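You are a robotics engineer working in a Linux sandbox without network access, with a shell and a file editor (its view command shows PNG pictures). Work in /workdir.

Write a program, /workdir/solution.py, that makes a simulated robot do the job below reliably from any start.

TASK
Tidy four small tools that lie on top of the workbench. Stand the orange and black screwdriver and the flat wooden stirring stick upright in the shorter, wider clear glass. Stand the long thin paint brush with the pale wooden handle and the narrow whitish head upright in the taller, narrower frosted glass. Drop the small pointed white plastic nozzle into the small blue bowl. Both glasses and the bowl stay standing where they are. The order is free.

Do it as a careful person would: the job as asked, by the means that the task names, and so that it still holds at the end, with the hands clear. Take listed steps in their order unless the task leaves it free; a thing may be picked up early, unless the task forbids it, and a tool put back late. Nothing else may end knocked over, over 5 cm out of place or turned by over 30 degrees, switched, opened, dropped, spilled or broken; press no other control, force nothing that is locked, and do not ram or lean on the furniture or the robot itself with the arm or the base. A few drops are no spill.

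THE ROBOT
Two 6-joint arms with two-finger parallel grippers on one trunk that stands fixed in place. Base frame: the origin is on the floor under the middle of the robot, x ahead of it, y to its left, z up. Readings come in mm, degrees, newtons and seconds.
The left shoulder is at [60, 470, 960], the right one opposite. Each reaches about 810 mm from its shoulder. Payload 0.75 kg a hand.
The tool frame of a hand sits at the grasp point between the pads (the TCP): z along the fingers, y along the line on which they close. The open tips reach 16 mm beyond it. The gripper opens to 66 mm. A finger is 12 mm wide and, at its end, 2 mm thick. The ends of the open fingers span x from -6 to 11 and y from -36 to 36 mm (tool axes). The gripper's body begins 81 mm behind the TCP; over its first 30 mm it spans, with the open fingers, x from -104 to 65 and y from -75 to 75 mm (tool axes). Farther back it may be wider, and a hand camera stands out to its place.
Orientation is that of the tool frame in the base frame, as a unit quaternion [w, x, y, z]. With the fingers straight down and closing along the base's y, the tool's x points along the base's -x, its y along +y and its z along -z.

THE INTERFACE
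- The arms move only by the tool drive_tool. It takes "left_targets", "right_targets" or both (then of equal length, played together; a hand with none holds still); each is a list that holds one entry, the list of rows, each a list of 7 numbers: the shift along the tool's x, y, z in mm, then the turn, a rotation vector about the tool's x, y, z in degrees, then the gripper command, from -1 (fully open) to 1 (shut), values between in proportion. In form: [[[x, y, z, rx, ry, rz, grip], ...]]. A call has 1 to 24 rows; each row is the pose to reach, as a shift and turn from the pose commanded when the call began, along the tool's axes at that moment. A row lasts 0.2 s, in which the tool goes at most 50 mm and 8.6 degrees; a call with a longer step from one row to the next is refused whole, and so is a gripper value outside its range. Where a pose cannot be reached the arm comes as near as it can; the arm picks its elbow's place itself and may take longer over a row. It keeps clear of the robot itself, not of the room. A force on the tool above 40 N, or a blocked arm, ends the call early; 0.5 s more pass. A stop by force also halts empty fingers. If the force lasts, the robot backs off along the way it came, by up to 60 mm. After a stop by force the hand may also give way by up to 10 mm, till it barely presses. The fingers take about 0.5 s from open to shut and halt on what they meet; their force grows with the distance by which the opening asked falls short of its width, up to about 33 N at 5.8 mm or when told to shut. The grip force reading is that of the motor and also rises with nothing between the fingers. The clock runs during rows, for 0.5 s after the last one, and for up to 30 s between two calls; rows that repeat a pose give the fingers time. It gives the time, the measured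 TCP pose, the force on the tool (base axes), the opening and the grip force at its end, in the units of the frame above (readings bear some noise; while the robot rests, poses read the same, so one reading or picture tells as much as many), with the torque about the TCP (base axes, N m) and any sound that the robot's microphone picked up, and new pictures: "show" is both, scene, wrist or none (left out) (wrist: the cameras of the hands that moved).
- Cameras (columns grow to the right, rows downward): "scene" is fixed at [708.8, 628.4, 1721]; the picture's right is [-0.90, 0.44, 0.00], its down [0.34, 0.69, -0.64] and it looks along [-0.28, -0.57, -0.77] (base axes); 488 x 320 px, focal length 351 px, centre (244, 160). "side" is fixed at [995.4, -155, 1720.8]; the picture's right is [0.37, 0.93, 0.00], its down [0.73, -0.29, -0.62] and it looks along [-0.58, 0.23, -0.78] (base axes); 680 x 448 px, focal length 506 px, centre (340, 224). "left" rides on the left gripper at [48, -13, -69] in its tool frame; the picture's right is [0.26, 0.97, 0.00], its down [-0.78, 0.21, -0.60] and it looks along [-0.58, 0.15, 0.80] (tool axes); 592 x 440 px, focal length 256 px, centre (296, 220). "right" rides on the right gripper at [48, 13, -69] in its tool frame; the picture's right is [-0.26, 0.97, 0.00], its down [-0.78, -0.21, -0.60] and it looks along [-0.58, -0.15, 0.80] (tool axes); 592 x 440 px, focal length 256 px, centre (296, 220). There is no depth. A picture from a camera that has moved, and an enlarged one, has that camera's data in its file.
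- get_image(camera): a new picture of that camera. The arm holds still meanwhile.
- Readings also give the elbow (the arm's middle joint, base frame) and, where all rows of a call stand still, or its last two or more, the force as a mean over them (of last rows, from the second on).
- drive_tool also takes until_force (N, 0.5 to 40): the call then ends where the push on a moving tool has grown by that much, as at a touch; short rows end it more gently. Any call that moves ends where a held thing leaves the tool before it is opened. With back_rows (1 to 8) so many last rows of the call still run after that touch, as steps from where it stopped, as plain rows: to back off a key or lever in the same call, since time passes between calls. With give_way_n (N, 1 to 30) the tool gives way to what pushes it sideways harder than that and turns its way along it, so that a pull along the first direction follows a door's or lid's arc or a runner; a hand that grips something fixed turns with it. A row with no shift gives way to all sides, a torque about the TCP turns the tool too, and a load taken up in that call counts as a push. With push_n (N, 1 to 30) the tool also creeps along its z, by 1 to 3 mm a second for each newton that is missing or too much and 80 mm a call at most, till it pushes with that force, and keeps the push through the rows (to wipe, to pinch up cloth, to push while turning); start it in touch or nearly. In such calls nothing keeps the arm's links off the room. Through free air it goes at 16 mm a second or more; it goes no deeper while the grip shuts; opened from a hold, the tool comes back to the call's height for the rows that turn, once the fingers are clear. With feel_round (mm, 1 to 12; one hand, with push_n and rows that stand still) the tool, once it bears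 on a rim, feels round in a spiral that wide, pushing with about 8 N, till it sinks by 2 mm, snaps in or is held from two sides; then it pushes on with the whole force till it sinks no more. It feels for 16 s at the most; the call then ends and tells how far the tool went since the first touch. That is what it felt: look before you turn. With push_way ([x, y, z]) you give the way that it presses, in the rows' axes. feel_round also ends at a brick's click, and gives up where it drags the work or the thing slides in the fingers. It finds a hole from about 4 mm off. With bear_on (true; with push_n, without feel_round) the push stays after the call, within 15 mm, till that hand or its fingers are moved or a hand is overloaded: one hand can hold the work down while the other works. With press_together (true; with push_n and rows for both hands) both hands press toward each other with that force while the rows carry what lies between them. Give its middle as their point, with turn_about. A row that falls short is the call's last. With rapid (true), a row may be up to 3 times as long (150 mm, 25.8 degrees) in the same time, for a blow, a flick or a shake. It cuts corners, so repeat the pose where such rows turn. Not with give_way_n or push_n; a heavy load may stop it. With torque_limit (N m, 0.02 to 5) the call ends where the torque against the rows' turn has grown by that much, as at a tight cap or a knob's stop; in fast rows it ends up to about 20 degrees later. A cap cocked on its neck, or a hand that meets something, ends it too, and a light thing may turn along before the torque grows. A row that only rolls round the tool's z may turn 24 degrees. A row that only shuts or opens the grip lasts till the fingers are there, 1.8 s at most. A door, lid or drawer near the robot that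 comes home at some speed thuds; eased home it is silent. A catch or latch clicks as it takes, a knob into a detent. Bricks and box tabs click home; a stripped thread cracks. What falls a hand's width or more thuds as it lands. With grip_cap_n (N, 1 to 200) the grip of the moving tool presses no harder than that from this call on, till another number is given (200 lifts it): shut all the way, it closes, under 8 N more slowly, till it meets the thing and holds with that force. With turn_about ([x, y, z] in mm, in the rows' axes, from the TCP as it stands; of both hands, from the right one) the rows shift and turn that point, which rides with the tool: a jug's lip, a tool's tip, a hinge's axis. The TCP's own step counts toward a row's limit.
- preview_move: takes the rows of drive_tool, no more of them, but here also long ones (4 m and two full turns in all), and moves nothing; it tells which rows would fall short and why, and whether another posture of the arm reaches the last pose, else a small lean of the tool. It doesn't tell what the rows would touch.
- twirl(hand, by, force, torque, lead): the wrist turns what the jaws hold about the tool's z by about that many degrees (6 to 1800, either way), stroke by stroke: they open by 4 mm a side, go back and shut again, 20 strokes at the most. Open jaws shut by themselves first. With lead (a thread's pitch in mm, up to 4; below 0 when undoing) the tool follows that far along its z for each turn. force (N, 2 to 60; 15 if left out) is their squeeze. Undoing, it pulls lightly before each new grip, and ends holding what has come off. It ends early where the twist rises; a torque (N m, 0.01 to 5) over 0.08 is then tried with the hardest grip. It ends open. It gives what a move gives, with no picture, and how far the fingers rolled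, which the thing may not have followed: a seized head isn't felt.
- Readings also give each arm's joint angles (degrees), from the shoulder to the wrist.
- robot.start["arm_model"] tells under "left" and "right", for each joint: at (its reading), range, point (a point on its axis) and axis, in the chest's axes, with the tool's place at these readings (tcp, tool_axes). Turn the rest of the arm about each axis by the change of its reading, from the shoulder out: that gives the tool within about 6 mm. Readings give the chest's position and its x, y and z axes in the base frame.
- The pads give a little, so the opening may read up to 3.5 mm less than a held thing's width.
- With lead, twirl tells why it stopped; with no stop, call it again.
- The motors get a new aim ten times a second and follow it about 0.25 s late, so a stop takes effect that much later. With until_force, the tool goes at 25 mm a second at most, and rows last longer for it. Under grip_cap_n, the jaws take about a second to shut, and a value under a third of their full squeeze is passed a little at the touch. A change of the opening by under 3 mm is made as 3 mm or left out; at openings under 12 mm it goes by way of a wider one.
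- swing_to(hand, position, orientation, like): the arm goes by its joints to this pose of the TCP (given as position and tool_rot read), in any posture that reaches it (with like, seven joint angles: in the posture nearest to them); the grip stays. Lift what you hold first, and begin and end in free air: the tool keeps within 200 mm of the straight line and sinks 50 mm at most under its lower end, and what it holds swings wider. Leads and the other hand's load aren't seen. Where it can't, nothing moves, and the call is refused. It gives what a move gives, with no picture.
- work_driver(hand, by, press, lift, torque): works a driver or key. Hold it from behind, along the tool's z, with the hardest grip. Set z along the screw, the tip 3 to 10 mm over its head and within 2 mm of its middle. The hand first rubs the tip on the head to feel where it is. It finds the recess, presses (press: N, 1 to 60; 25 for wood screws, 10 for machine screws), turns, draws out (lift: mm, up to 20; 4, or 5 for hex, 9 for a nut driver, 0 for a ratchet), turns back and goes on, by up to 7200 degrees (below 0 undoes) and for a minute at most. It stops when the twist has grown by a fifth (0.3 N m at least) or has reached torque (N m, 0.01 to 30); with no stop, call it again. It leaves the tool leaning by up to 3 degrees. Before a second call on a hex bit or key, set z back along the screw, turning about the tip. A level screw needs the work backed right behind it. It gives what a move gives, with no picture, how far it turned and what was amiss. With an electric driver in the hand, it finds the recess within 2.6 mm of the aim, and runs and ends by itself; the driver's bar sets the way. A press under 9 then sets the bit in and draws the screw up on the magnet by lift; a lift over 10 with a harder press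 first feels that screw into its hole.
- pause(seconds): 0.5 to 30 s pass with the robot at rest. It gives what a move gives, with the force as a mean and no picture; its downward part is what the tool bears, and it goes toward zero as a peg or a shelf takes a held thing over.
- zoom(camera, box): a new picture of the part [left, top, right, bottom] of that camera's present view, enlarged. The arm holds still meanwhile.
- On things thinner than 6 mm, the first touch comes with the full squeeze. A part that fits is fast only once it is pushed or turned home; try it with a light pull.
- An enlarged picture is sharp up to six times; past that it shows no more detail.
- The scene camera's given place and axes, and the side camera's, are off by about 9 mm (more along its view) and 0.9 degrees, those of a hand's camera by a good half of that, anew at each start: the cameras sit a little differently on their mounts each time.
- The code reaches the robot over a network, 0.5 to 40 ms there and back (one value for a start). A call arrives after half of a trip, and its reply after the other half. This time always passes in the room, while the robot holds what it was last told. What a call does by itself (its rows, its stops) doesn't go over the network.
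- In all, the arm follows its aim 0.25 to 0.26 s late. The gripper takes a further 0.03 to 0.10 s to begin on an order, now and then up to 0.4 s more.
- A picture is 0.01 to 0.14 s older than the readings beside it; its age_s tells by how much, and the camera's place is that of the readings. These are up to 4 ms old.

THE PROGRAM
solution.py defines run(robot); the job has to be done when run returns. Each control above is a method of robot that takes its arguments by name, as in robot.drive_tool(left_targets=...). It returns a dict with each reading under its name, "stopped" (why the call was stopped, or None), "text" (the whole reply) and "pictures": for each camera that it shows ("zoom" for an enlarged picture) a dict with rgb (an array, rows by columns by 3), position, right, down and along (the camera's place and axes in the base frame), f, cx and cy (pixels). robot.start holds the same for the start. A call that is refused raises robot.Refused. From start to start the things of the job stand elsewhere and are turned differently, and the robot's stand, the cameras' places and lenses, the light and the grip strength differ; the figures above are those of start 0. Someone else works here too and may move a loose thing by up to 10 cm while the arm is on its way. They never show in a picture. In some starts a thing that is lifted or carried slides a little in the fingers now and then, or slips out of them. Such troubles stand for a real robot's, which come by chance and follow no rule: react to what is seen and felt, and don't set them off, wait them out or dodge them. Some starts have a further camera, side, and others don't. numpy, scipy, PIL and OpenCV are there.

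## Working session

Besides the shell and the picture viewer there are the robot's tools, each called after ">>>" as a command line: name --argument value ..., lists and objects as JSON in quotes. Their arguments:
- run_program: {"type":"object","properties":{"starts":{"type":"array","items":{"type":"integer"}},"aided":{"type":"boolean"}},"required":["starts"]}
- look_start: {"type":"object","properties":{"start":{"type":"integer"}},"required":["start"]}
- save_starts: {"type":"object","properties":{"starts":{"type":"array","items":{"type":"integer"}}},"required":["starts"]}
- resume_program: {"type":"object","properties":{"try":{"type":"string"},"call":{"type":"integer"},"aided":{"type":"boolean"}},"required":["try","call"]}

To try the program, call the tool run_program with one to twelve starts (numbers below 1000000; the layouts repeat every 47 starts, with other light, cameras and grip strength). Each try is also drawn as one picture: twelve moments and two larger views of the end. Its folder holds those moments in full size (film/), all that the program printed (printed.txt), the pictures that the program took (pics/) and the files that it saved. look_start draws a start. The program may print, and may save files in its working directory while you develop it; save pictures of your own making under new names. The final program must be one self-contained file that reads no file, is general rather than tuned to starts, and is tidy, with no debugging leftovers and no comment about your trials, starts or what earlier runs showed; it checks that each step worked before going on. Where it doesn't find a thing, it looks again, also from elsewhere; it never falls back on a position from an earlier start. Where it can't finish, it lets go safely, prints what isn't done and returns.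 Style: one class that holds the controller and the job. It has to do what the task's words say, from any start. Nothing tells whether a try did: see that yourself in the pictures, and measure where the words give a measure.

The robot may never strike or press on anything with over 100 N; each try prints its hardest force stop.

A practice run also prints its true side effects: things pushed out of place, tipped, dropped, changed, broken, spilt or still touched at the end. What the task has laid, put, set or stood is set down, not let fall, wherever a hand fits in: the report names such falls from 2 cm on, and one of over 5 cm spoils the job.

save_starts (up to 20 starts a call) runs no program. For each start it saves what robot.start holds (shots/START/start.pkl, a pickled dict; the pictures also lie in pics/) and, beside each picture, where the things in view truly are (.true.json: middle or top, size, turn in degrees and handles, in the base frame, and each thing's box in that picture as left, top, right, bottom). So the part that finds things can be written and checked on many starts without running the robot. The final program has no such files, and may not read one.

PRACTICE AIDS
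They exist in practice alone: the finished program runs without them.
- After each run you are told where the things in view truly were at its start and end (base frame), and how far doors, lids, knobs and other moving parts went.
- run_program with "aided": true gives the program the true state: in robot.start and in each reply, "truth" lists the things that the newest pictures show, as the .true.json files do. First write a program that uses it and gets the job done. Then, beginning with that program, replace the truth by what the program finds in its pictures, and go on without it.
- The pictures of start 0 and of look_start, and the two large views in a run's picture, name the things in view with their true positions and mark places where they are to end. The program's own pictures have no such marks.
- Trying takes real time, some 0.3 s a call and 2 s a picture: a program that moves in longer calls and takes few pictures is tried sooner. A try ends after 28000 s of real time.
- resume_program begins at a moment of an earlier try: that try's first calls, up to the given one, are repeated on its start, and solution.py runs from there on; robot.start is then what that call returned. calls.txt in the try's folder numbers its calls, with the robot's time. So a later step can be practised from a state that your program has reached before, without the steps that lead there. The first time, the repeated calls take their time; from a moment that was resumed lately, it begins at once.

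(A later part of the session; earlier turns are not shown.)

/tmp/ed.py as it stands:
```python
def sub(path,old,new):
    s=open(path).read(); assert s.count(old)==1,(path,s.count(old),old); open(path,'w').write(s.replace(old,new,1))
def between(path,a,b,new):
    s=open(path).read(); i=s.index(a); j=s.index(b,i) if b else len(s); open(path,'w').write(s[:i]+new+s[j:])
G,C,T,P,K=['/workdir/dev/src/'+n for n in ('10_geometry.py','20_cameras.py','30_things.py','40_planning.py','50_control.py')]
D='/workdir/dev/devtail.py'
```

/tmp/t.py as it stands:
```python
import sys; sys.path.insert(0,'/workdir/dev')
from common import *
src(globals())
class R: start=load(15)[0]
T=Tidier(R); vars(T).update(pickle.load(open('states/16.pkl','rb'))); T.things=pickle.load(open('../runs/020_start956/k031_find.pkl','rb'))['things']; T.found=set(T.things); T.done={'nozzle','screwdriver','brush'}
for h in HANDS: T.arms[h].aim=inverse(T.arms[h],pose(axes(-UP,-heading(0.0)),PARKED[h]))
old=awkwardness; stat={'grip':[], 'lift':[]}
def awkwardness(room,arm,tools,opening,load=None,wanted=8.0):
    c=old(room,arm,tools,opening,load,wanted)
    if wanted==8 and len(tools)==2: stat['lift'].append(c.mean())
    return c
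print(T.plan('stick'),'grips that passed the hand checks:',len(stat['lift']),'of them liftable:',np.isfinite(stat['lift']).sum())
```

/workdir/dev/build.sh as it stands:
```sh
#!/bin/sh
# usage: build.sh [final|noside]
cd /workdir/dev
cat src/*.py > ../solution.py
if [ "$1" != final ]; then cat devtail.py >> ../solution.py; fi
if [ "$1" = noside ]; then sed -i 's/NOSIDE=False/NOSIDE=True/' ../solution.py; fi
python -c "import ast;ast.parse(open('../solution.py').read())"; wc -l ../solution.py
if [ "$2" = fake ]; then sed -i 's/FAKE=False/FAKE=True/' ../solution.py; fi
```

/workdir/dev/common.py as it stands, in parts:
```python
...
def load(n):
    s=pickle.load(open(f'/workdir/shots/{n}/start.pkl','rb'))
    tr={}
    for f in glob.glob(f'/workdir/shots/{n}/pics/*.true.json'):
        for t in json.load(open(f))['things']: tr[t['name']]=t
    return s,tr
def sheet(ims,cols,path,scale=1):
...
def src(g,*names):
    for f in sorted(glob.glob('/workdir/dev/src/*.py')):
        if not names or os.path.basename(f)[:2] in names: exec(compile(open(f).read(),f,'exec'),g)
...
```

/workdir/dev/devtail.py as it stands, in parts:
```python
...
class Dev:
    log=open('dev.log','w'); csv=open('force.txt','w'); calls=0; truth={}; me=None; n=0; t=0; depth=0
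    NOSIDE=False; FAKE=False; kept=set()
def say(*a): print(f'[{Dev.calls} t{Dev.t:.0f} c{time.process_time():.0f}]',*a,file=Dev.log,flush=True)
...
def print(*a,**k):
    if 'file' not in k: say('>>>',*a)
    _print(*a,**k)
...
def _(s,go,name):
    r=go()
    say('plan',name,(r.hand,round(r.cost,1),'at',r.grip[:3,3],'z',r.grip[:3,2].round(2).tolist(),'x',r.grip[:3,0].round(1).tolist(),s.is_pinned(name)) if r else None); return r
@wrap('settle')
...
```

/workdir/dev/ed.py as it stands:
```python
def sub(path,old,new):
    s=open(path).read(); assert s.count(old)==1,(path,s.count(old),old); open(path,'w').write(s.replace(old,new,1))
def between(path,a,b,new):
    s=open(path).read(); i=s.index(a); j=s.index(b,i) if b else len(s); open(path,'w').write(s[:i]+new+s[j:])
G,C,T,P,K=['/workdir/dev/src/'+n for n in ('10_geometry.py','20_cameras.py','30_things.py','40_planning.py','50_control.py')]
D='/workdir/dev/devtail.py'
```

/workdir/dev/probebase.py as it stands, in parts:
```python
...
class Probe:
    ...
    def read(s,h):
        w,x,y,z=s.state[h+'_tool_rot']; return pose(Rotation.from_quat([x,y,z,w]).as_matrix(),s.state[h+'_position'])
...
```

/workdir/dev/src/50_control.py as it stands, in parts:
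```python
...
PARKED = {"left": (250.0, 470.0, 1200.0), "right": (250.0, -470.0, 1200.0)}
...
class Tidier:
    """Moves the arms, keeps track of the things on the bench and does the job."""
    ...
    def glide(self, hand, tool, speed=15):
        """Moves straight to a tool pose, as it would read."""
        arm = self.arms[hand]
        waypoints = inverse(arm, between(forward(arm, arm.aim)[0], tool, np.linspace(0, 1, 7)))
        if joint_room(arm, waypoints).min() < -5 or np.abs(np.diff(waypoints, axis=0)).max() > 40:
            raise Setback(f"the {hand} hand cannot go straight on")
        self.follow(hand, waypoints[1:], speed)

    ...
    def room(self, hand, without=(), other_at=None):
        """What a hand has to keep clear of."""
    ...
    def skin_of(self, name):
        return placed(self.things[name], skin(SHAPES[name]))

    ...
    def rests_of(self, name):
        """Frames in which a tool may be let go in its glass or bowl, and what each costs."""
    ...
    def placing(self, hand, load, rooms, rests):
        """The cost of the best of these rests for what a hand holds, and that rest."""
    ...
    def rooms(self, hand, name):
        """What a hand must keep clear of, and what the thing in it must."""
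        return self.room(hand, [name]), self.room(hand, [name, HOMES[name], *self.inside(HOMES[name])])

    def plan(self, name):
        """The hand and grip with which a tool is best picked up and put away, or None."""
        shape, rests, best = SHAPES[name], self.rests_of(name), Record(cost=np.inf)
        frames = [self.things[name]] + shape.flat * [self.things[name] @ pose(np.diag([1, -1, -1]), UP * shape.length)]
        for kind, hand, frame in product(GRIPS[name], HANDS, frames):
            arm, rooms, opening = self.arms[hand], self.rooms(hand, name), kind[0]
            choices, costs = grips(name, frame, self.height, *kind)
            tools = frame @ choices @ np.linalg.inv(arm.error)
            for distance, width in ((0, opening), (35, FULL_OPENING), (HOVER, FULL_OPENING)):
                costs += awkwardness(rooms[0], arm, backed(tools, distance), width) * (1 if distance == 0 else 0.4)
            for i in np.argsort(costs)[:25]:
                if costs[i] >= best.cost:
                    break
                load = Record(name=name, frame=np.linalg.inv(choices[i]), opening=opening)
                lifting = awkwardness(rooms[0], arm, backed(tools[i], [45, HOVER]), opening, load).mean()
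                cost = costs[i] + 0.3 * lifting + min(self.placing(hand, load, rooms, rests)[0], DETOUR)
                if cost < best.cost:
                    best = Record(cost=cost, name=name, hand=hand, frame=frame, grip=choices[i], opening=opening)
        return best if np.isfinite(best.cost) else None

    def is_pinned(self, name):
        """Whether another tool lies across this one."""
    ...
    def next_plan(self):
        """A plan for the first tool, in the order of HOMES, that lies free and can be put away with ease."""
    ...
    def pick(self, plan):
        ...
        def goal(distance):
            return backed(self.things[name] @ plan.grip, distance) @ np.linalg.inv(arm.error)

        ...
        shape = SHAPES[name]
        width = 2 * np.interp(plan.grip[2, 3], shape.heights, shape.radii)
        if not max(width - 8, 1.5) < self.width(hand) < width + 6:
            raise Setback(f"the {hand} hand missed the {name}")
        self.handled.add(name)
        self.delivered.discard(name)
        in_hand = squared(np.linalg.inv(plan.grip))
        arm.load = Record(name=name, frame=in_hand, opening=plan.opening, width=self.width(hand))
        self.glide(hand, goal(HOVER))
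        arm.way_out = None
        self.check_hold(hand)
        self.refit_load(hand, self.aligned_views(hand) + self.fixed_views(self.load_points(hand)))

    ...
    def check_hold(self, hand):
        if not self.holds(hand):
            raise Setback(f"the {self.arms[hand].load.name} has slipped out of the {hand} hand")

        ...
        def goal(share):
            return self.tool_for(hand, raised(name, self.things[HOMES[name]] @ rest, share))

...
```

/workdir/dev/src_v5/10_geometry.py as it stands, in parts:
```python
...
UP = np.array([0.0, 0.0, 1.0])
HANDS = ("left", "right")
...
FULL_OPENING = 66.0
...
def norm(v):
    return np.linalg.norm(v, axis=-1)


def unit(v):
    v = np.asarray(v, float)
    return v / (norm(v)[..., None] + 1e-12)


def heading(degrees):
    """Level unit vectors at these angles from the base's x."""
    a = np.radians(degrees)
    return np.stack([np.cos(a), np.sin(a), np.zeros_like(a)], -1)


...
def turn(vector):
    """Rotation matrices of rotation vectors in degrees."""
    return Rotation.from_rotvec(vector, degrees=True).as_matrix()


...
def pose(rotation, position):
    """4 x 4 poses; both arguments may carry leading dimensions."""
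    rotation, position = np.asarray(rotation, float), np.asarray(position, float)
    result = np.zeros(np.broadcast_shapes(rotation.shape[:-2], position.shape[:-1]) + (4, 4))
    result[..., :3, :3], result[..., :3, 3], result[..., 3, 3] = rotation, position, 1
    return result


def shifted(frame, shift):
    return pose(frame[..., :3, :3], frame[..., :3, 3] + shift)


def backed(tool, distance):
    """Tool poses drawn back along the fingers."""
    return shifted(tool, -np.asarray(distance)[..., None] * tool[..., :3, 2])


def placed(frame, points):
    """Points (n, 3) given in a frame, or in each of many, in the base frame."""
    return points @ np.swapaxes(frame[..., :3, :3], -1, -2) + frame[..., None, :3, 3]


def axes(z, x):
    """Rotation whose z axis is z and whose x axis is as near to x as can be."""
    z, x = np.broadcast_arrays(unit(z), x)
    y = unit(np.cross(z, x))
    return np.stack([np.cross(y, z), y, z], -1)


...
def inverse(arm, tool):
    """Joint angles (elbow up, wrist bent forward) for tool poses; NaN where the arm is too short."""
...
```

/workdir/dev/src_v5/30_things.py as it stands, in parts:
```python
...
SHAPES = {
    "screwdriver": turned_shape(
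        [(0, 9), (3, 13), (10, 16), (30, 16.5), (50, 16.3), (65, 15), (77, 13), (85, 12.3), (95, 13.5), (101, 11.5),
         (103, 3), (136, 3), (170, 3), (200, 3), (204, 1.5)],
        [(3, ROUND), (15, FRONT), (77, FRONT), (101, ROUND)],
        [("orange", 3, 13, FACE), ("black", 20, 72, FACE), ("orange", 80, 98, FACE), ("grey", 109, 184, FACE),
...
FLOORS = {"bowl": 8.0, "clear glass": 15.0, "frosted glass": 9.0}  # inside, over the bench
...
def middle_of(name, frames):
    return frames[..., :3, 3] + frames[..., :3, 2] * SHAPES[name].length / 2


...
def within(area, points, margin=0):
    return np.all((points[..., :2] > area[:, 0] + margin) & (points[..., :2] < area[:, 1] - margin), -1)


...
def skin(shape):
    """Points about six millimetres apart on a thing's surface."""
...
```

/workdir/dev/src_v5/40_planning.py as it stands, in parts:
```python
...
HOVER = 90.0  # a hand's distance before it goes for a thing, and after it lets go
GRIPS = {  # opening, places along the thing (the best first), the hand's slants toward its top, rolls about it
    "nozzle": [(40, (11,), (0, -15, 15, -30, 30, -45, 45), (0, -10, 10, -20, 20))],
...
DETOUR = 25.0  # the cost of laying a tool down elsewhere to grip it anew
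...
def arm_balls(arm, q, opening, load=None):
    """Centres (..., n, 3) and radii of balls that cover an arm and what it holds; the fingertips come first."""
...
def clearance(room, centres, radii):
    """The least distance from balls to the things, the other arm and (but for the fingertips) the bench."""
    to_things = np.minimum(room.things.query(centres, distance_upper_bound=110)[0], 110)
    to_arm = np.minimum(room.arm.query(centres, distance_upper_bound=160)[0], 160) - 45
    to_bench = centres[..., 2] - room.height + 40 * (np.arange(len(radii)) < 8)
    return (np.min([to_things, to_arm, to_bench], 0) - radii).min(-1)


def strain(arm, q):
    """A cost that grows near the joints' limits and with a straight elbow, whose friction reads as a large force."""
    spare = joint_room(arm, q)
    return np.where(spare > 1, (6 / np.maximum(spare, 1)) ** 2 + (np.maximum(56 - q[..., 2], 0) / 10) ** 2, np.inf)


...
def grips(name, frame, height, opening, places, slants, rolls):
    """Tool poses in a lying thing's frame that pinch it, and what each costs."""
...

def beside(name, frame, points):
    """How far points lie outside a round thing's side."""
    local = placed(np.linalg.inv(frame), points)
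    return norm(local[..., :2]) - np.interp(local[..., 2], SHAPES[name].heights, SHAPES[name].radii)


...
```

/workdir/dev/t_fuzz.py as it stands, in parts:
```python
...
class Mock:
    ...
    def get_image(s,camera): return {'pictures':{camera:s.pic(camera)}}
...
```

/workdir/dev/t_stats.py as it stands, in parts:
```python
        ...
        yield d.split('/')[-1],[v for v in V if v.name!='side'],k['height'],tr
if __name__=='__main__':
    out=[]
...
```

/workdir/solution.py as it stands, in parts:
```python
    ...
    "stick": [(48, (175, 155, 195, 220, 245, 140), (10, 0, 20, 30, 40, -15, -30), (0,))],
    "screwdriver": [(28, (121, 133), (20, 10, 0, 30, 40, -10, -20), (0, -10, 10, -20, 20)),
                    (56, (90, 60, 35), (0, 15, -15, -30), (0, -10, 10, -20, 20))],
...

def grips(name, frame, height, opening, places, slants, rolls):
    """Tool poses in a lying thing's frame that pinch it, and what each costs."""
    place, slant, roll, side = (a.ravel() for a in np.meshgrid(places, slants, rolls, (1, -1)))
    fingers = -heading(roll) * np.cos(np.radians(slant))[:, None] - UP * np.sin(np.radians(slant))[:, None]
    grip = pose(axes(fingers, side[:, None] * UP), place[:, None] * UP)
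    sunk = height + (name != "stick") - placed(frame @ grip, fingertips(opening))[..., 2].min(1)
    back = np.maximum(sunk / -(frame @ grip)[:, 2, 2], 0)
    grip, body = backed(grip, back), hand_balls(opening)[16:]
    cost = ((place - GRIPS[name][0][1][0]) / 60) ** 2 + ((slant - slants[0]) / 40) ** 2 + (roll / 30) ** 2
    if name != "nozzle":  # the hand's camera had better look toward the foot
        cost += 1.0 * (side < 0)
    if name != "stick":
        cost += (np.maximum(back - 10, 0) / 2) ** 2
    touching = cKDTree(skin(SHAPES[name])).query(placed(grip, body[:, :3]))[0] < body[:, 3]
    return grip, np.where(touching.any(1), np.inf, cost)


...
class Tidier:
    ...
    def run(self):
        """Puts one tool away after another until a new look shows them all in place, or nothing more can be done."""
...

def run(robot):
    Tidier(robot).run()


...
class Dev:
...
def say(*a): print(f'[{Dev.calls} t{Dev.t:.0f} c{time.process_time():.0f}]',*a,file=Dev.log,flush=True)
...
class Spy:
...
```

```bash
cd /workdir/dev; cp -r src src_v6; python - <<'E'
from ed import *
sub(P,'''def beside(name, frame, points):''','''def lifting(room, arm, tool, load):
    """The cost of lifting a gripped thing, and the shift by which it is first drawn out from under an overhang."""
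    slides = np.vstack([np.zeros(3)] + [distance * heading(np.arange(0.0, 360, 45)) for distance in (20, 45)])
    upward = shifted(backed(tool, [45, HOVER]), slides[:, None])
    cost = 0.3 * awkwardness(room, arm, upward, load.opening, load).mean(1)
    low, benchless = backed(tool, SLIDE_HEIGHT), Record(things=room.things, arm=room.arm, height=0)
    cost[1:] += 1 + norm(slides[1:]) / 20 + awkwardness(benchless, arm, shifted(low, slides[1:]), load.opening, load)
    cost[1:] += 0.3 * awkwardness(benchless, arm, shifted(low, slides[1:] / 2), load.opening)
    return cost.min(), slides[np.argmin(cost)]


def beside(name, frame, points):''')
sub(P,'''GRIPS = {''','''SLIDE_HEIGHT = 10.0  # at which a thing is drawn aside, if it cannot be lifted straight
GRIPS = {''')
sub(K,'''                lifting = awkwardness(rooms[0], arm, backed(tools[i], [45, HOVER]), opening, load).mean()
                cost = costs[i] + 0.3 * lifting + min(self.placing(hand, load, rooms, rests)[0], DETOUR)
                if cost < best.cost:
                    best = Record(cost=cost, name=name, hand=hand, frame=frame, grip=choices[i], opening=opening)
''','''                cost, slide = lifting(rooms[0], arm, tools[i], load)
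                cost += costs[i] + min(self.placing(hand, load, rooms, rests)[0], DETOUR)
                if cost < best.cost:
                    best = Record(cost=cost, name=name, hand=hand, frame=frame, grip=choices[i], opening=opening,
                                  slide=slide)
''')
sub(K,'''        self.glide(hand, goal(HOVER))
        arm.way_out = None
        self.check_hold(hand)''','''        arm.way_out = shifted(goal(HOVER), plan.slide)
        if plan.slide.any():
            self.glide(hand, shifted(goal(SLIDE_HEIGHT), plan.slide), 10)
        self.glide(hand, arm.way_out)
        arm.way_out = None
        self.check_hold(hand)''')
sub(D,"s.is_pinned(name)) if r","s.is_pinned(name),r.slide) if r")
E
cat > t_mc.py <<'E'
"""planner Monte-Carlo: one tool moved by up to 100 mm when its turn has come. usage: t_mc.py PART COUNT ; cases cached in /tmp/mcPART.pkl"""
import sys,glob,time
from common import *
src(globals())
class R: start=load(15)[0]
def make(S):
    T=Tidier(R); vars(T).update(S); T.things=dict(S['things']); T.found=set(T.things); T.done=set(S.get('done',()))
    for h in HANDS: T.arms[h].aim=inverse(T.arms[h],pose(axes(-UP,-heading(0.0)),PARKED[h]))
    return T
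def put(T,p):
    L=Record(name=p.name,frame=np.linalg.inv(p.grip),opening=p.opening); c,rest=T.placing(p.hand,L,T.rooms(p.hand,p.name),T.rests_of(p.name)); T.things[p.name]=rest; T.done.add(p.name); return c
if __name__=='__main__':
    out=[]; rng=np.random.default_rng(int(sys.argv[1]))
    for f in sorted(glob.glob('states/*.pkl'))[int(sys.argv[1])%2::2]:
        T=make(pickle.load(open(f,'rb')))
        while (p:=T.next_plan()):
            n=p.name; others=cKDTree(np.concatenate([T.clutter,T.clutter*[1,1,0]+UP*(T.height+8)]+[T.skin_of(k) for k in T.things if k!=n])); got=0
            for _ in range(300):
                F=T.things[n]; m=middle_of(n,F); Rz=turn(UP*rng.normal(0,10)); F=pose(Rz@F[:3,:3],m+Rz@(F[:3,3]-m)+heading(rng.uniform(0,360))*rng.uniform(30,100))
                if n=='brush': z=unit(F[:3,2]*[1,1,0]); F=pose(axes(z,UP),middle_of(n,F)*[1,1,0]+UP*(T.height+13)-z*142)
                pts=placed(F,skin(SHAPES[n])); d=others.query(pts)[0].min()
                if not 4<d<25 or within(T.area,pts).mean()<.9: continue
                S=dict(height=T.height,area=T.area,clutter=T.clutter,things={**T.things,n:F},done=set(T.done)); q=make(S).plan(n)
                out.append(dict(S=S,name=n,gap=d,file=f,cost=q.cost if q else np.inf,slide=q.slide if q else None)); got+=1
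                if got>=int(sys.argv[2]): break
            put(T,p)
    pickle.dump(out,open(f'/tmp/mc{sys.argv[1]}.pkl','wb'))
E
cat > t_mcsum.py <<'E'
import pickle,glob,numpy as np
r=sum((pickle.load(open(f,'rb')) for f in sorted(glob.glob('/tmp/mc?.pkl'))),[])
for n in('nozzle','screwdriver','stick','brush'):
    x=[c for c in r if c['name']==n]; c=np.array([k['cost'] for k in x])
    print(n,len(x),'none',np.isinf(c).sum(),'>25',(np.isfinite(c)&(c>25)).sum(),'12-25',((c>12)&(c<=25)).sum(),'slides',sum(k['slide'] is not None and k['slide'].any() for k in x),'gaps of none',sorted(round(k['gap']) for k in x if np.isinf(k['cost'])))
E
export OMP_NUM_THREADS=1; sed -i 's/print(T.plan(.stick.),.*/p=T.plan("stick"); print(p.cost,p.hand,p.slide)/' /tmp/t.py; python /tmp/t.py; time (timeout 560 python t_mc.py 0 3 & timeout 560 python t_mc.py 1 3; wait); python t_mcsum.py
```

```text
3.856827567215787 right [ 0. 20.  0.]
nozzle 99 none 2 >25 3 12-25 3 slides 0 gaps of none [6, 15]
screwdriver 105 none 0 >25 5 12-25 2 slides 2 gaps of none []
stick 105 none 7 >25 2 12-25 6 slides 25 gaps of none [5, 6, 9, 12, 12, 17, 18]
brush 105 none 0 >25 0 12-25 0 slides 0 gaps of none []
real	7m22.479s
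user	12m46.485s
sys	0m3.035s
```

```bash
cd /workdir/dev; cat > t_mcshow.py <<'E'
import glob
from t_mc import *
import t_mc
r=[c for f in sorted(glob.glob('/tmp/mc?.pkl')) for c in pickle.load(open(f,'rb')) if c['cost']>float(sys.argv[1])]
ims=[]; old=t_mc.lifting; log=[]
def lifting(*a):
    o=old(*a); log.append(o[0]); return o
t_mc.lifting=lifting
for i,c in enumerate(r):
    T=make(c['S']); log.clear(); p=T.plan(c['name']); print(i,c['file'],c['name'],'grips',len(log),'liftable',np.isfinite(log).sum(),(round(p.cost,1),p.hand,p.opening,p.slide) if p else None)
    im=np.full((300,300,3),255,np.uint8); m=middle_of(c['name'],T.things[c['name']])
    for P,col in [(T.clutter,(150,150,150))]+[(T.skin_of(k),(255,0,0) if k==c['name'] else (0,0,255) if k in FLOORS else (0,150,0)) for k in T.things]:
        for q in P: cv2.circle(im,(int(150-(q[1]-m[1])*.7),int(150-(q[0]-m[0])*.7)),1,col,-1)
    cv2.putText(im,'%d x%.0f y%.0f'%(i,*m[:2]),(4,14),0,.5,(0,0,0)); cv2.rectangle(im,(0,0),(299,299),(0,0,0)); ims.append(im)
if ims: sheet(ims[:15],5,'/tmp/a.png',.9)
E
OMP_NUM_THREADS=1 python t_mcshow.py 1e9
```

```text
0 states/17.pkl nozzle grips 0 liftable 0 None
1 states/17.pkl nozzle grips 0 liftable 0 None
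2 states/35.pkl stick grips 0 liftable 0 None
3 states/7.pkl stick grips 0 liftable 0 None
4 states/9.pkl stick grips 0 liftable 0 None
5 states/18.pkl stick grips 0 liftable 0 None
6 states/25.pkl stick grips 0 liftable 0 None
7 states/32.pkl stick grips 0 liftable 0 None
8 states/8.pkl stick grips 0 liftable 0 None
```

View /tmp/a.png

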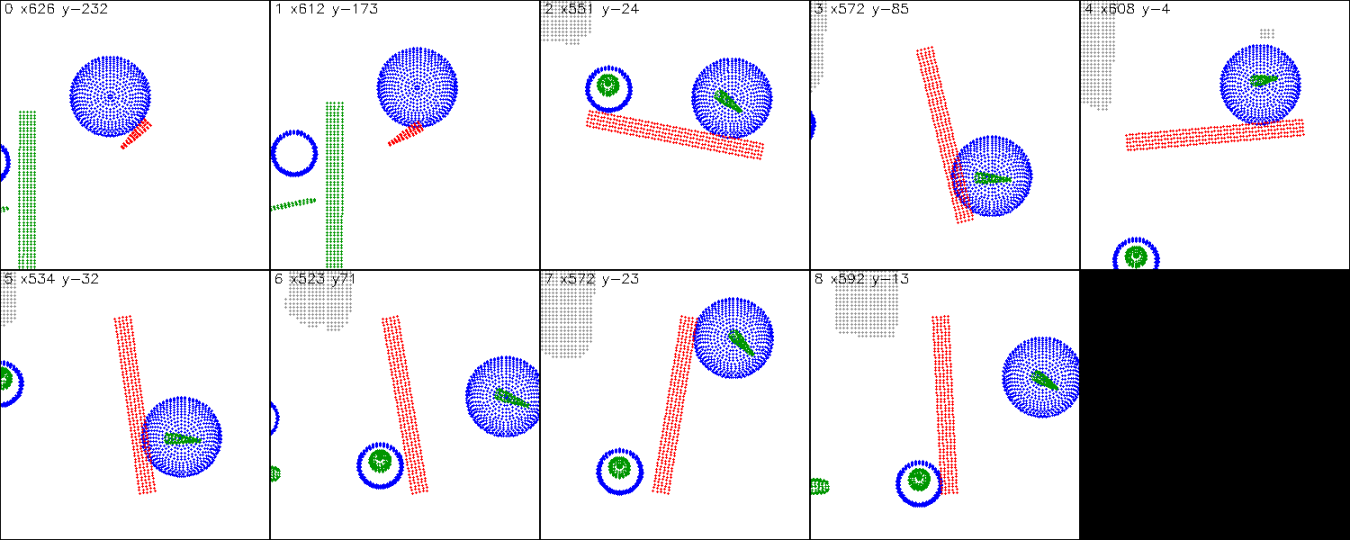

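```bash
cd /workdir/dev; cat > /tmp/t.py <<'E'
import sys,glob; sys.path.insert(0,'/workdir/dev')
from t_mc import *
r=[c for f in sorted(glob.glob('/tmp/mc?.pkl')) for c in pickle.load(open(f,'rb')) if c['cost']>1e9]
K={'stick':[(48,tuple(range(140,271,10)),(10,0,20,30,40,50,60,-15,-30),(0,)),(38,tuple(range(140,271,10)),(10,0,20,30,40,50,60,-15,-30),(0,))],
   'nozzle':[(40,(11,),(0,-15,15,-30,30,-45,45,-60,60),(0,-10,10,-20,20,-30,30)),(28,(11,22,32),(0,-15,15,-30,30,-45,45,-60,60),(0,-10,10,-20,20,-30,30))]}
for i,c in enumerate(r):
    T=make(c['S']); n=c['name']; sh=SHAPES[n]; s=''
    for kind in K[n]:
        for wide in (FULL_OPENING,kind[0]):
            best=(-99,)
            for h in HANDS:
                arm=T.arms[h]; room=T.rooms(h,n)[0]
                for F in [T.things[n]]+sh.flat*[T.things[n]@pose(np.diag([1,-1,-1]),UP*sh.length)]:
                    g,cost=grips(n,F,T.height,*kind); tools=F@g; ok=np.isfinite(cost); free=np.full(len(g),99.)
                    for d,w in ((0,kind[0]),(35,wide),(HOVER,wide)):
                        q=inverse(arm,backed(tools,d)); ok&=np.isfinite(strain(arm,q)); free=np.minimum(free,clearance(room,*arm_balls(arm,np.nan_to_num(q),w)))
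                    free[~ok]=-99; j=np.argmax(free)
                    if free[j]>best[0]: best=(round(free[j]),h[0],round(g[j,2,3]),round(np.degrees(np.arcsin(-g[j,2,2]))),round(np.degrees(np.arctan2(g[j,1,2],-g[j,0,2]))))
            s+=f' o{kind[0]}/{wide:.0f}:{best}'
    print(i,n,s.replace("'",""))
E
OMP_NUM_THREADS=1 python /tmp/t.py
```

```text
0 nozzle  o40/66:(-3, r, 15, 15, 10) o40/40:(-3, r, 15, 15, 10) o28/66:(6, r, 49, 45, 30) o28/28:(6, r, 49, 45, 30)
1 nozzle  o40/66:(2, r, 30, 45, 30) o40/40:(2, r, 30, 45, 30) o28/66:(16, r, 42, 30, 30) o28/28:(16, r, 42, 30, 30)
2 stick  o48/66:(11, r, 282, 40, 0) o48/48:(11, r, 282, 40, 0) o38/66:(13, r, 282, 40, 0) o38/38:(13, r, 282, 40, 0)
3 stick  o48/66:(6, r, 284, 50, 0) o48/48:(6, r, 284, 50, 0) o38/66:(6, r, 284, 50, 0) o38/38:(6, r, 284, 50, 0)
4 stick  o48/66:(-13, r, 290, 60, 0) o48/48:(-13, r, 290, 60, 0) o38/66:(-13, r, 280, 60, 0) o38/38:(-13, r, 280, 60, 0)
5 stick  o48/66:(22, l, 281, 40, 0) o48/48:(22, l, 281, 40, 0) o38/66:(22, r, 281, 40, 0) o38/38:(22, r, 281, 40, 0)
6 stick  o48/66:(18, r, 282, 40, 0) o48/48:(18, r, 282, 40, 0) o38/66:(21, r, 282, 40, 0) o38/38:(21, r, 282, 40, 0)
7 stick  o48/66:(5, l, 285, 50, 0) o48/48:(5, l, 285, 50, 0) o38/66:(8, l, 282, 40, 0) o38/38:(8, l, 282, 40, 0)
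8 stick  o48/66:(-7, r, 285, 50, 0) o48/48:(-7, r, 285, 50, 0) o38/66:(-6, r, 285, 50, 0) o38/38:(-6, r, 285, 50, 0)
```

```bash
cd /workdir/dev; python - <<'E'
from ed import *
between(P,"GRIPS = {","    \"screwdriver\": [(28",'''# Kinds of grips: the opening, places along the thing (the best first), the hand's slants toward its top, rolls
# about it, and an extra cost for those that are meant for tight spots alone.
GRIPS = {
    "nozzle": [(40, (11,), (0, -15, 15, -30, 30, -45, 45), (0, -10, 10, -20, 20)),
               (28, (22, 32), (0, -15, 15, -30, 30, -45, 45), (0, -15, 15, -30, 30), 12)],
    "stick": [(48, (175, 155, 195, 220, 245, 140), (10, 0, 20, 30, 40, -15, -30), (0,)),
              (42, (268, 256, 235, 210), (30, 20, 40, 50), (0,), 12)],
''')
sub(P,"def grips(name, frame, height, opening, places, slants, rolls):","def grips(name, frame, height, opening, places, slants, rolls, extra=0):")
sub(P,"cost = ((place - GRIPS[name][0][1][0]) / 60) ** 2","cost = extra + ((place - GRIPS[name][0][1][0]) / 60) ** 2")
sub(D,"NOSIDE=False; FAKE=False;","NOSIDE=False; FAKE=False; TIGHT=False;")
sub(D,"def run(robot):\n","def run(robot):\n    if Dev.TIGHT: GRIPS['nozzle']=[(28,(32,),(30,45),(-30,30,-15,15),-3)]; GRIPS['stick'][1]=(42,(268,),(50,40),(0,),-12)\n")
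E
cat >> build.sh <<'E'
if [ "$2" = tight ]; then sed -i 's/TIGHT=False/TIGHT=True/' ../solution.py; fi
E
OMP_NUM_THREADS=1 python t_mcshow.py 25 | cut -c1-120; awk 'length>120{print FILENAME": "FNR": "length}' src/*.py; sh build.sh noside
```

```text
0 states/13.pkl stick grips 61 liftable 61 (np.float64(27.8), 'right', 48, array([ 0., 20.,  0.]))
1 states/17.pkl nozzle grips 2 liftable 2 (np.float64(52.6), 'right', 28, array([0., 0., 0.]))
2 states/17.pkl nozzle grips 4 liftable 4 (np.float64(32.9), 'right', 28, array([0., 0., 0.]))
3 states/19.pkl nozzle grips 2 liftable 2 (np.float64(30.1), 'right', 40, array([0., 0., 0.]))
4 states/26.pkl nozzle grips 4 liftable 4 (np.float64(16.0), 'right', 28, array([0., 0., 0.]))
5 states/35.pkl screwdriver grips 27 liftable 27 (np.float64(25.9), 'left', 56, array([0., 0., 0.]))
6 states/35.pkl stick grips 8 liftable 8 (np.float64(42.3), 'right', 42, array([-20.,   0.,   0.]))
7 states/7.pkl stick grips 50 liftable 50 (np.float64(28.0), 'right', 48, array([-31.8,  31.8,   0. ]))
8 states/7.pkl stick grips 1 liftable 1 (np.float64(45.1), 'right', 42, array([ 0., 20.,  0.]))
9 states/9.pkl stick grips 0 liftable 0 None
10 states/18.pkl stick grips 18 liftable 18 (np.float64(24.0), 'left', 42, array([ 0., 20.,  0.]))
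11 states/2.pkl screwdriver grips 10 liftable 10 (np.float64(29.9), 'left', 56, array([0., 0., 0.]))
12 states/2.pkl screwdriver grips 17 liftable 17 (np.float64(31.3), 'left', 56, array([0., 0., 0.]))
13 states/21.pkl screwdriver grips 13 liftable 13 (np.float64(28.2), 'left', 56, array([0., 0., 0.]))
14 states/25.pkl stick grips 6 liftable 6 (np.float64(15.4), 'left', 42, array([0., 0., 0.]))
15 states/32.pkl stick grips 4 liftable 4 (np.float64(19.0), 'left', 42, array([0., 0., 0.]))
16 states/4.pkl nozzle grips 15 liftable 15 (np.float64(28.9), 'right', 40, array([0., 0., 0.]))
17 states/6.pkl screwdriver grips 25 liftable 25 (np.float64(27.5), 'left', 56, array([0., 0., 0.]))
18 states/8.pkl stick grips 0 liftable 0 None
1811 ../solution.py
```

>>> run_program --starts '[956]' --aided true

```text
start 956: the program ran to its end; ended at 358 s after 322 calls; force stops 0; side effects: none; picture: runs/021_start956/film.png
truly, at the start (base frame, mm): sash brush middle [409.0, 360.0, 922.0], turned -178.0 degrees; frosted glass middle [629.0, 310.0, 938.0], turned -63.0 degrees; cross screwdriver middle [515.0, 158.0, 895.0], turned 170.0 degrees; drinking glass middle [466.0, 64.0, 929.0], turned -176.0 degrees; stirring stick middle [470.0, -10.0, 882.0], turned 0.0 degrees; cartridge nozzle middle [372.0, -54.0, 887.0], turned 20.0 degrees; small bowl middle [558.0, -126.0, 902.0], turned 111.0 degrees; cordless driver bit middle [370.0, 412.0, 908.0], turned to -0.5 degrees (shut 0.0, open 360.0); cordless driver direction switch middle [496.0, 398.0, 907.0], slid to 0.0 (shut 0.0, open 14.0); cordless driver trigger middle [447.0, 476.0, 909.0], slid to -0.0 (shut 0.0, open 8.0); cordless driver middle [459.0, 485.0, 909.0], turned -170.0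 degrees
truly, at the end (base frame, mm): sash brush middle [610.0, 304.0, 1027.0], turned 116.0 degrees; frosted glass middle [629.0, 310.0, 938.0], turned -63.0 degrees; cross screwdriver middle [471.0, 70.0, 993.0], turned 117.0 degrees; drinking glass middle [466.0, 64.0, 929.0], turned -176.0 degrees; stirring stick middle [430.0, 75.0, 1030.0], turned -19.0 degrees; cartridge nozzle middle [565.0, -134.0, 889.0], turned -108.0 degrees; small bowl middle [558.0, -126.0, 902.0], turned 111.0 degrees; cordless driver bit middle [370.0, 412.0, 908.0], turned to -0.5 degrees (shut 0.0, open 360.0); cordless driver trigger middle [447.0, 476.0, 909.0], slid to -0.0 (shut 0.0, open 8.0); cordless driver middle [459.0, 485.0, 909.0], turned -170.0 degrees; battery pack A middle [457.0, 593.0, 911.0], turned -170.0 degrees; cordless driver direction switch middle [496.0, 398.0, 907.0], slid to 0.0 (shut 0.0, open 14.0); battery pack A latch middle [497.0, 603.0, 911.0], turned to 0.0 degrees (shut 0.0, open 60.0)
truly, parts that move: cordless driver bit turns from 0 (shut) to 360 (open) degrees: -0.5 at the start, -0.5 to -0.5 on the way, -0.5 at the end; cordless driver direction switch slides from 0 (shut) to 14 (open) mm: 0 at the start, 0 to 0 on the way, 0 at the end; cordless driver trigger slides from 0 (shut) to 8 (open) mm: -0 at the start, -0 to -0 on the way, -0 at the end; battery pack A latch turns from 0 (shut) to 60 (open) degrees: 0 at the start, 0 to 0 on the way, 0 at the end; heat gun switch slides from 0 (shut) to 14 (open) mm: 0 at the start, 0 to 0 on the way, 0 at the end
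the nozzle is in the bowl
the screwdriver is in the clear glass
the stick is in the clear glass
the brush is in the frosted glass
```

```bash
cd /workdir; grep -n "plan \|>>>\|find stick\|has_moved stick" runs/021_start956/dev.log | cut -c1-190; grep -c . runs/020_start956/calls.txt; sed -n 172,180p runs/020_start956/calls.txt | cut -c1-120
```

```text
17:[25 t20 c27] find stick True   q0.69/s3.4 q0.69/s3.4 q0.54/s3.3 q0.47/s3.4 err [2. 0. 0.] tilt 90 true [470.0, -10.0, 882.0] tilt 0 z [880.0, 885.0]
19:[25 t20 c29] plan nozzle ('right', np.float64(1.9), 'at', array([10.1,  0. , 11. ]), 'z', [-1.0, -0.0, -0.0], 'x', [0.0, 0.0, -1.0], False, array([0., 0., 0.]))
25:[29 t53 c30]   has_moved stick False 1 q0.78/s1.6 [-0.9 -0.4 -0.1] 2
65:[75 t102 c36] find stick True   q0.79/s2.1 err [ 3. -0.  0.] tilt 90 true [470.0, -10.0, 882.0] tilt 0 z [880.0, 885.0]
69:[77 t110 c37] plan screwdriver ('left', np.float64(1.3), 'at', array([  7.6,   0. , 139.4]), 'z', [-0.77, -0.0, -0.64], 'x', [-0.6, 0.0, 0.8], False, array([0., 0., 0.]))
76:[81 t116 c38]   has_moved stick False 10 q0.74/s0.8 [-1.9 -2.   0. ] 1
136:[156 t179 c47] find stick True   q0.75/s2.0 err [3. 0. 0.] tilt 90 true [470.0, -10.0, 882.0] tilt 0 z [880.0, 885.0]
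140:[158 t187 c49] plan stick ('left', np.float64(1.2), 'at', array([ 14.7,   0. , 203.5]), 'z', [-0.87, -0.0, -0.5], 'x', [-0.5, 0.0, 0.9], False, array([0., 0., 0.]))
145:[166 t196 c49]   has_moved stick False 21 q0.74/s1.5 [ 0.  -0.4 -0.1] 2
150:[171 t200 c50]   has_moved stick False 22 q0.67/s1.4 [-0.4 -0.1 -0.1] 2
200:[243 t268 c62] find stick True done 30 q0.14/s2.0 q0.63/s2.0 q0.62/s2.0 q0.41/s1.9 q0.37/s2.0 err [-1. -1.  5.] tilt 11 true [430.0, 75.0, 1030.0] tilt 101 z [892.0, 1168.0]
204:[245 t276 c65] plan brush ('left', np.float64(0.4), 'at', array([  0.,   0., 142.]), 'z', [-0.94, -0.0, -0.34], 'x', [-0.3, 0.0, 0.9], False, array([0., 0., 0.]))
263:[320 t347 c79] find stick True done 42 q0.58/s1.7 err [ 0. -1.  4.] tilt 11 true [430.0, 75.0, 1030.0] tilt 101 z [892.0, 1168.0]
267:[322 t358 c80] >>> the nozzle is in the bowl
268:[322 t358 c80] >>> the screwdriver is in the clear glass
269:[322 t358 c80] >>> the stick is in the clear glass
270:[322 t358 c80] >>> the brush is in the frosted glass
275
172 199.0 s zoom
173 201.9 s drive_tool
174 202.0 s get_image
175 205.9 s drive_tool
176 205.9 s get_image
177 212.2 s drive_tool
178 215.7 s drive_tool
179 221.7 s drive_tool
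180 222.5 s drive_tool
```

```bash
cd /workdir/dev; cat > mkresume.py <<'E'
"""append a resume shim to the dev build: mkresume.py FIND.pkl LAYOUT name,name(done)"""
import sys,pickle,numpy as np
from common import load
th=pickle.load(open(sys.argv[1],'rb'))['things']; st=load(int(sys.argv[2]))[0]; done=sys.argv[3].split(',')
open('/workdir/solution.py','a').write(f'''
def run(robot):
    spy=Spy.__new__(Spy); spy.r=robot; spy.Refused=robot.Refused
    spy.start={{"arm_model":{st['arm_model']!r},"chest position":{list(st['chest position'])!r},**robot.pause(seconds=0.5)}}
    spy.start['pictures']={{c:robot.get_image(camera=c)['pictures'][c] for c in ('scene','left','right')}}
    T=Tidier(spy); T.things={{k:np.array(v) for k,v in { {k:th[k].tolist() for k in done}!r}.items()}}; T.handled=set(T.things); T.delivered=set(T.things)
    try: T.run()
    except BaseException: say(traceback.format_exc()); raise
''')
E
sh build.sh noside; python mkresume.py ../runs/020_start956/k031_find.pkl 16 nozzle,screwdriver; python -c "import ast;ast.parse(open('../solution.py').read())"
```

```text
1811 ../solution.py
```

>>> resume_program --try "020_start956" --call 178 --aided true

```text
start 956: the program ran to its end; ended at 414 s after 198 calls; force stops 0; side effects: none; picture: runs/022_start956/film.png
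truly, at the start (base frame, mm): sash brush middle [409.0, 360.0, 922.0], turned -178.0 degrees; frosted glass middle [629.0, 310.0, 938.0], turned -63.0 degrees; cross screwdriver middle [515.0, 158.0, 895.0], turned 170.0 degrees; drinking glass middle [466.0, 64.0, 929.0], turned -176.0 degrees; stirring stick middle [470.0, -10.0, 882.0], turned 0.0 degrees; cartridge nozzle middle [372.0, -54.0, 887.0], turned 20.0 degrees; small bowl middle [558.0, -126.0, 902.0], turned 111.0 degrees; cordless driver bit middle [370.0, 412.0, 908.0], turned to -0.5 degrees (shut 0.0, open 360.0); cordless driver direction switch middle [496.0, 398.0, 907.0], slid to 0.0 (shut 0.0, open 14.0); cordless driver trigger middle [447.0, 476.0, 909.0], slid to -0.0 (shut 0.0, open 8.0); cordless driver middle [459.0, 485.0, 909.0], turned -170.0 degrees
truly, at the end (base frame, mm): sash brush middle [610.0, 315.0, 1028.0], turned 127.0 degrees; frosted glass middle [629.0, 310.0, 938.0], turned -63.0 degrees; cross screwdriver middle [471.0, 69.0, 993.0], turned 123.0 degrees; drinking glass middle [466.0, 64.0, 929.0], turned -176.0 degrees; stirring stick middle [433.0, 42.0, 1029.0], turned 32.0 degrees; cartridge nozzle middle [567.0, -136.0, 889.0], turned -107.0 degrees; small bowl middle [558.0, -126.0, 902.0], turned 111.0 degrees; cordless driver bit middle [370.0, 412.0, 908.0], turned to -0.5 degrees (shut 0.0, open 360.0); cordless driver trigger middle [447.0, 476.0, 909.0], slid to -0.0 (shut 0.0, open 8.0); cordless driver middle [459.0, 485.0, 909.0], turned -170.0 degrees; battery pack A middle [457.0, 593.0, 911.0], turned -170.0 degrees; cordless driver direction switch middle [496.0, 398.0, 907.0], slid to 0.0 (shut 0.0, open 14.0); battery pack A latch middle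 [497.0, 603.0, 911.0], turned to 0.0 degrees (shut 0.0, open 60.0)
truly, parts that move: cordless driver bit turns from 0 (shut) to 360 (open) degrees: -0.5 at the start, -0.5 to -0.5 on the way, -0.5 at the end; cordless driver direction switch slides from 0 (shut) to 14 (open) mm: 0 at the start, 0 to 0 on the way, 0 at the end; cordless driver trigger slides from 0 (shut) to 8 (open) mm: -0 at the start, -0 to -0 on the way, -0 at the end; battery pack A latch turns from 0 (shut) to 60 (open) degrees: 0 at the start, 0 to 0 on the way, 0 at the end; heat gun switch slides from 0 (shut) to 14 (open) mm: 0 at the start, 0 to 0 on the way, 0 at the end
the nozzle is in the bowl
the screwdriver is in the clear glass
the stick is in the clear glass
the brush is in the frosted glass
```

```bash
cd /workdir; grep -n "plan stick\|find stick\|find bowl" runs/022_start956/dev.log | cut -c1-190; cd dev; sh build.sh side tight; grep -n "NOSIDE=" ../solution.py
```

```text
12:[25 t235 c8] find bowl True   q0.85/s4.4 q0.85/s4.4 q0.83/s4.4 q0.82/s4.4 err [1. 1. 0.] tilt 0 true [558.0, -126.0, 902.0] tilt 0 z [880.0, 924.0]
17:[25 t235 c20] find stick True   q0.53/s3.6 q0.43/s3.4 q0.41/s3.4 q0.39/s3.4 err [2. 1. 0.] tilt 90 true [517.0, -56.0, 882.0] tilt 0 z [880.0, 885.0]
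19:[25 t235 c21] plan stick ('right', np.float64(3.8), 'at', array([ 14.9,   0. , 203.6]), 'z', [-0.87, -0.0, -0.5], 'x', [-0.5, 0.0, 0.9], False, array([-14.1,  14.1,   0. ]))
79:[123 t334 c30] find bowl True   q0.81/s2.6 err [2. 2. 0.] tilt 0 true [558.0, -126.0, 902.0] tilt 0 z [880.0, 924.0]
84:[123 t334 c31] find stick True done 13 q0.53/s1.8 q0.65/s1.8 q0.44/s1.9 q0.62/s1.9 q0.41/s1.7 err [ 0. -1.  4.] tilt 12 true [433.0, 42.0, 1029.0] tilt 103 z [892.0, 1166.0]
137:[192 t405 c42] find bowl True   q0.77/s2.7 err [0. 2. 0.] tilt 0 true [558.0, -126.0, 902.0] tilt 0 z [880.0, 924.0]
142:[192 t405 c44] find stick True done 24 q0.65/s2.1 err [ 1. -1.  2.] tilt 13 true [433.0, 42.0, 1029.0] tilt 103 z [892.0, 1166.0]
1811 ../solution.py
1701:    NOSIDE=False; FAKE=False; TIGHT=True; kept=set()
```

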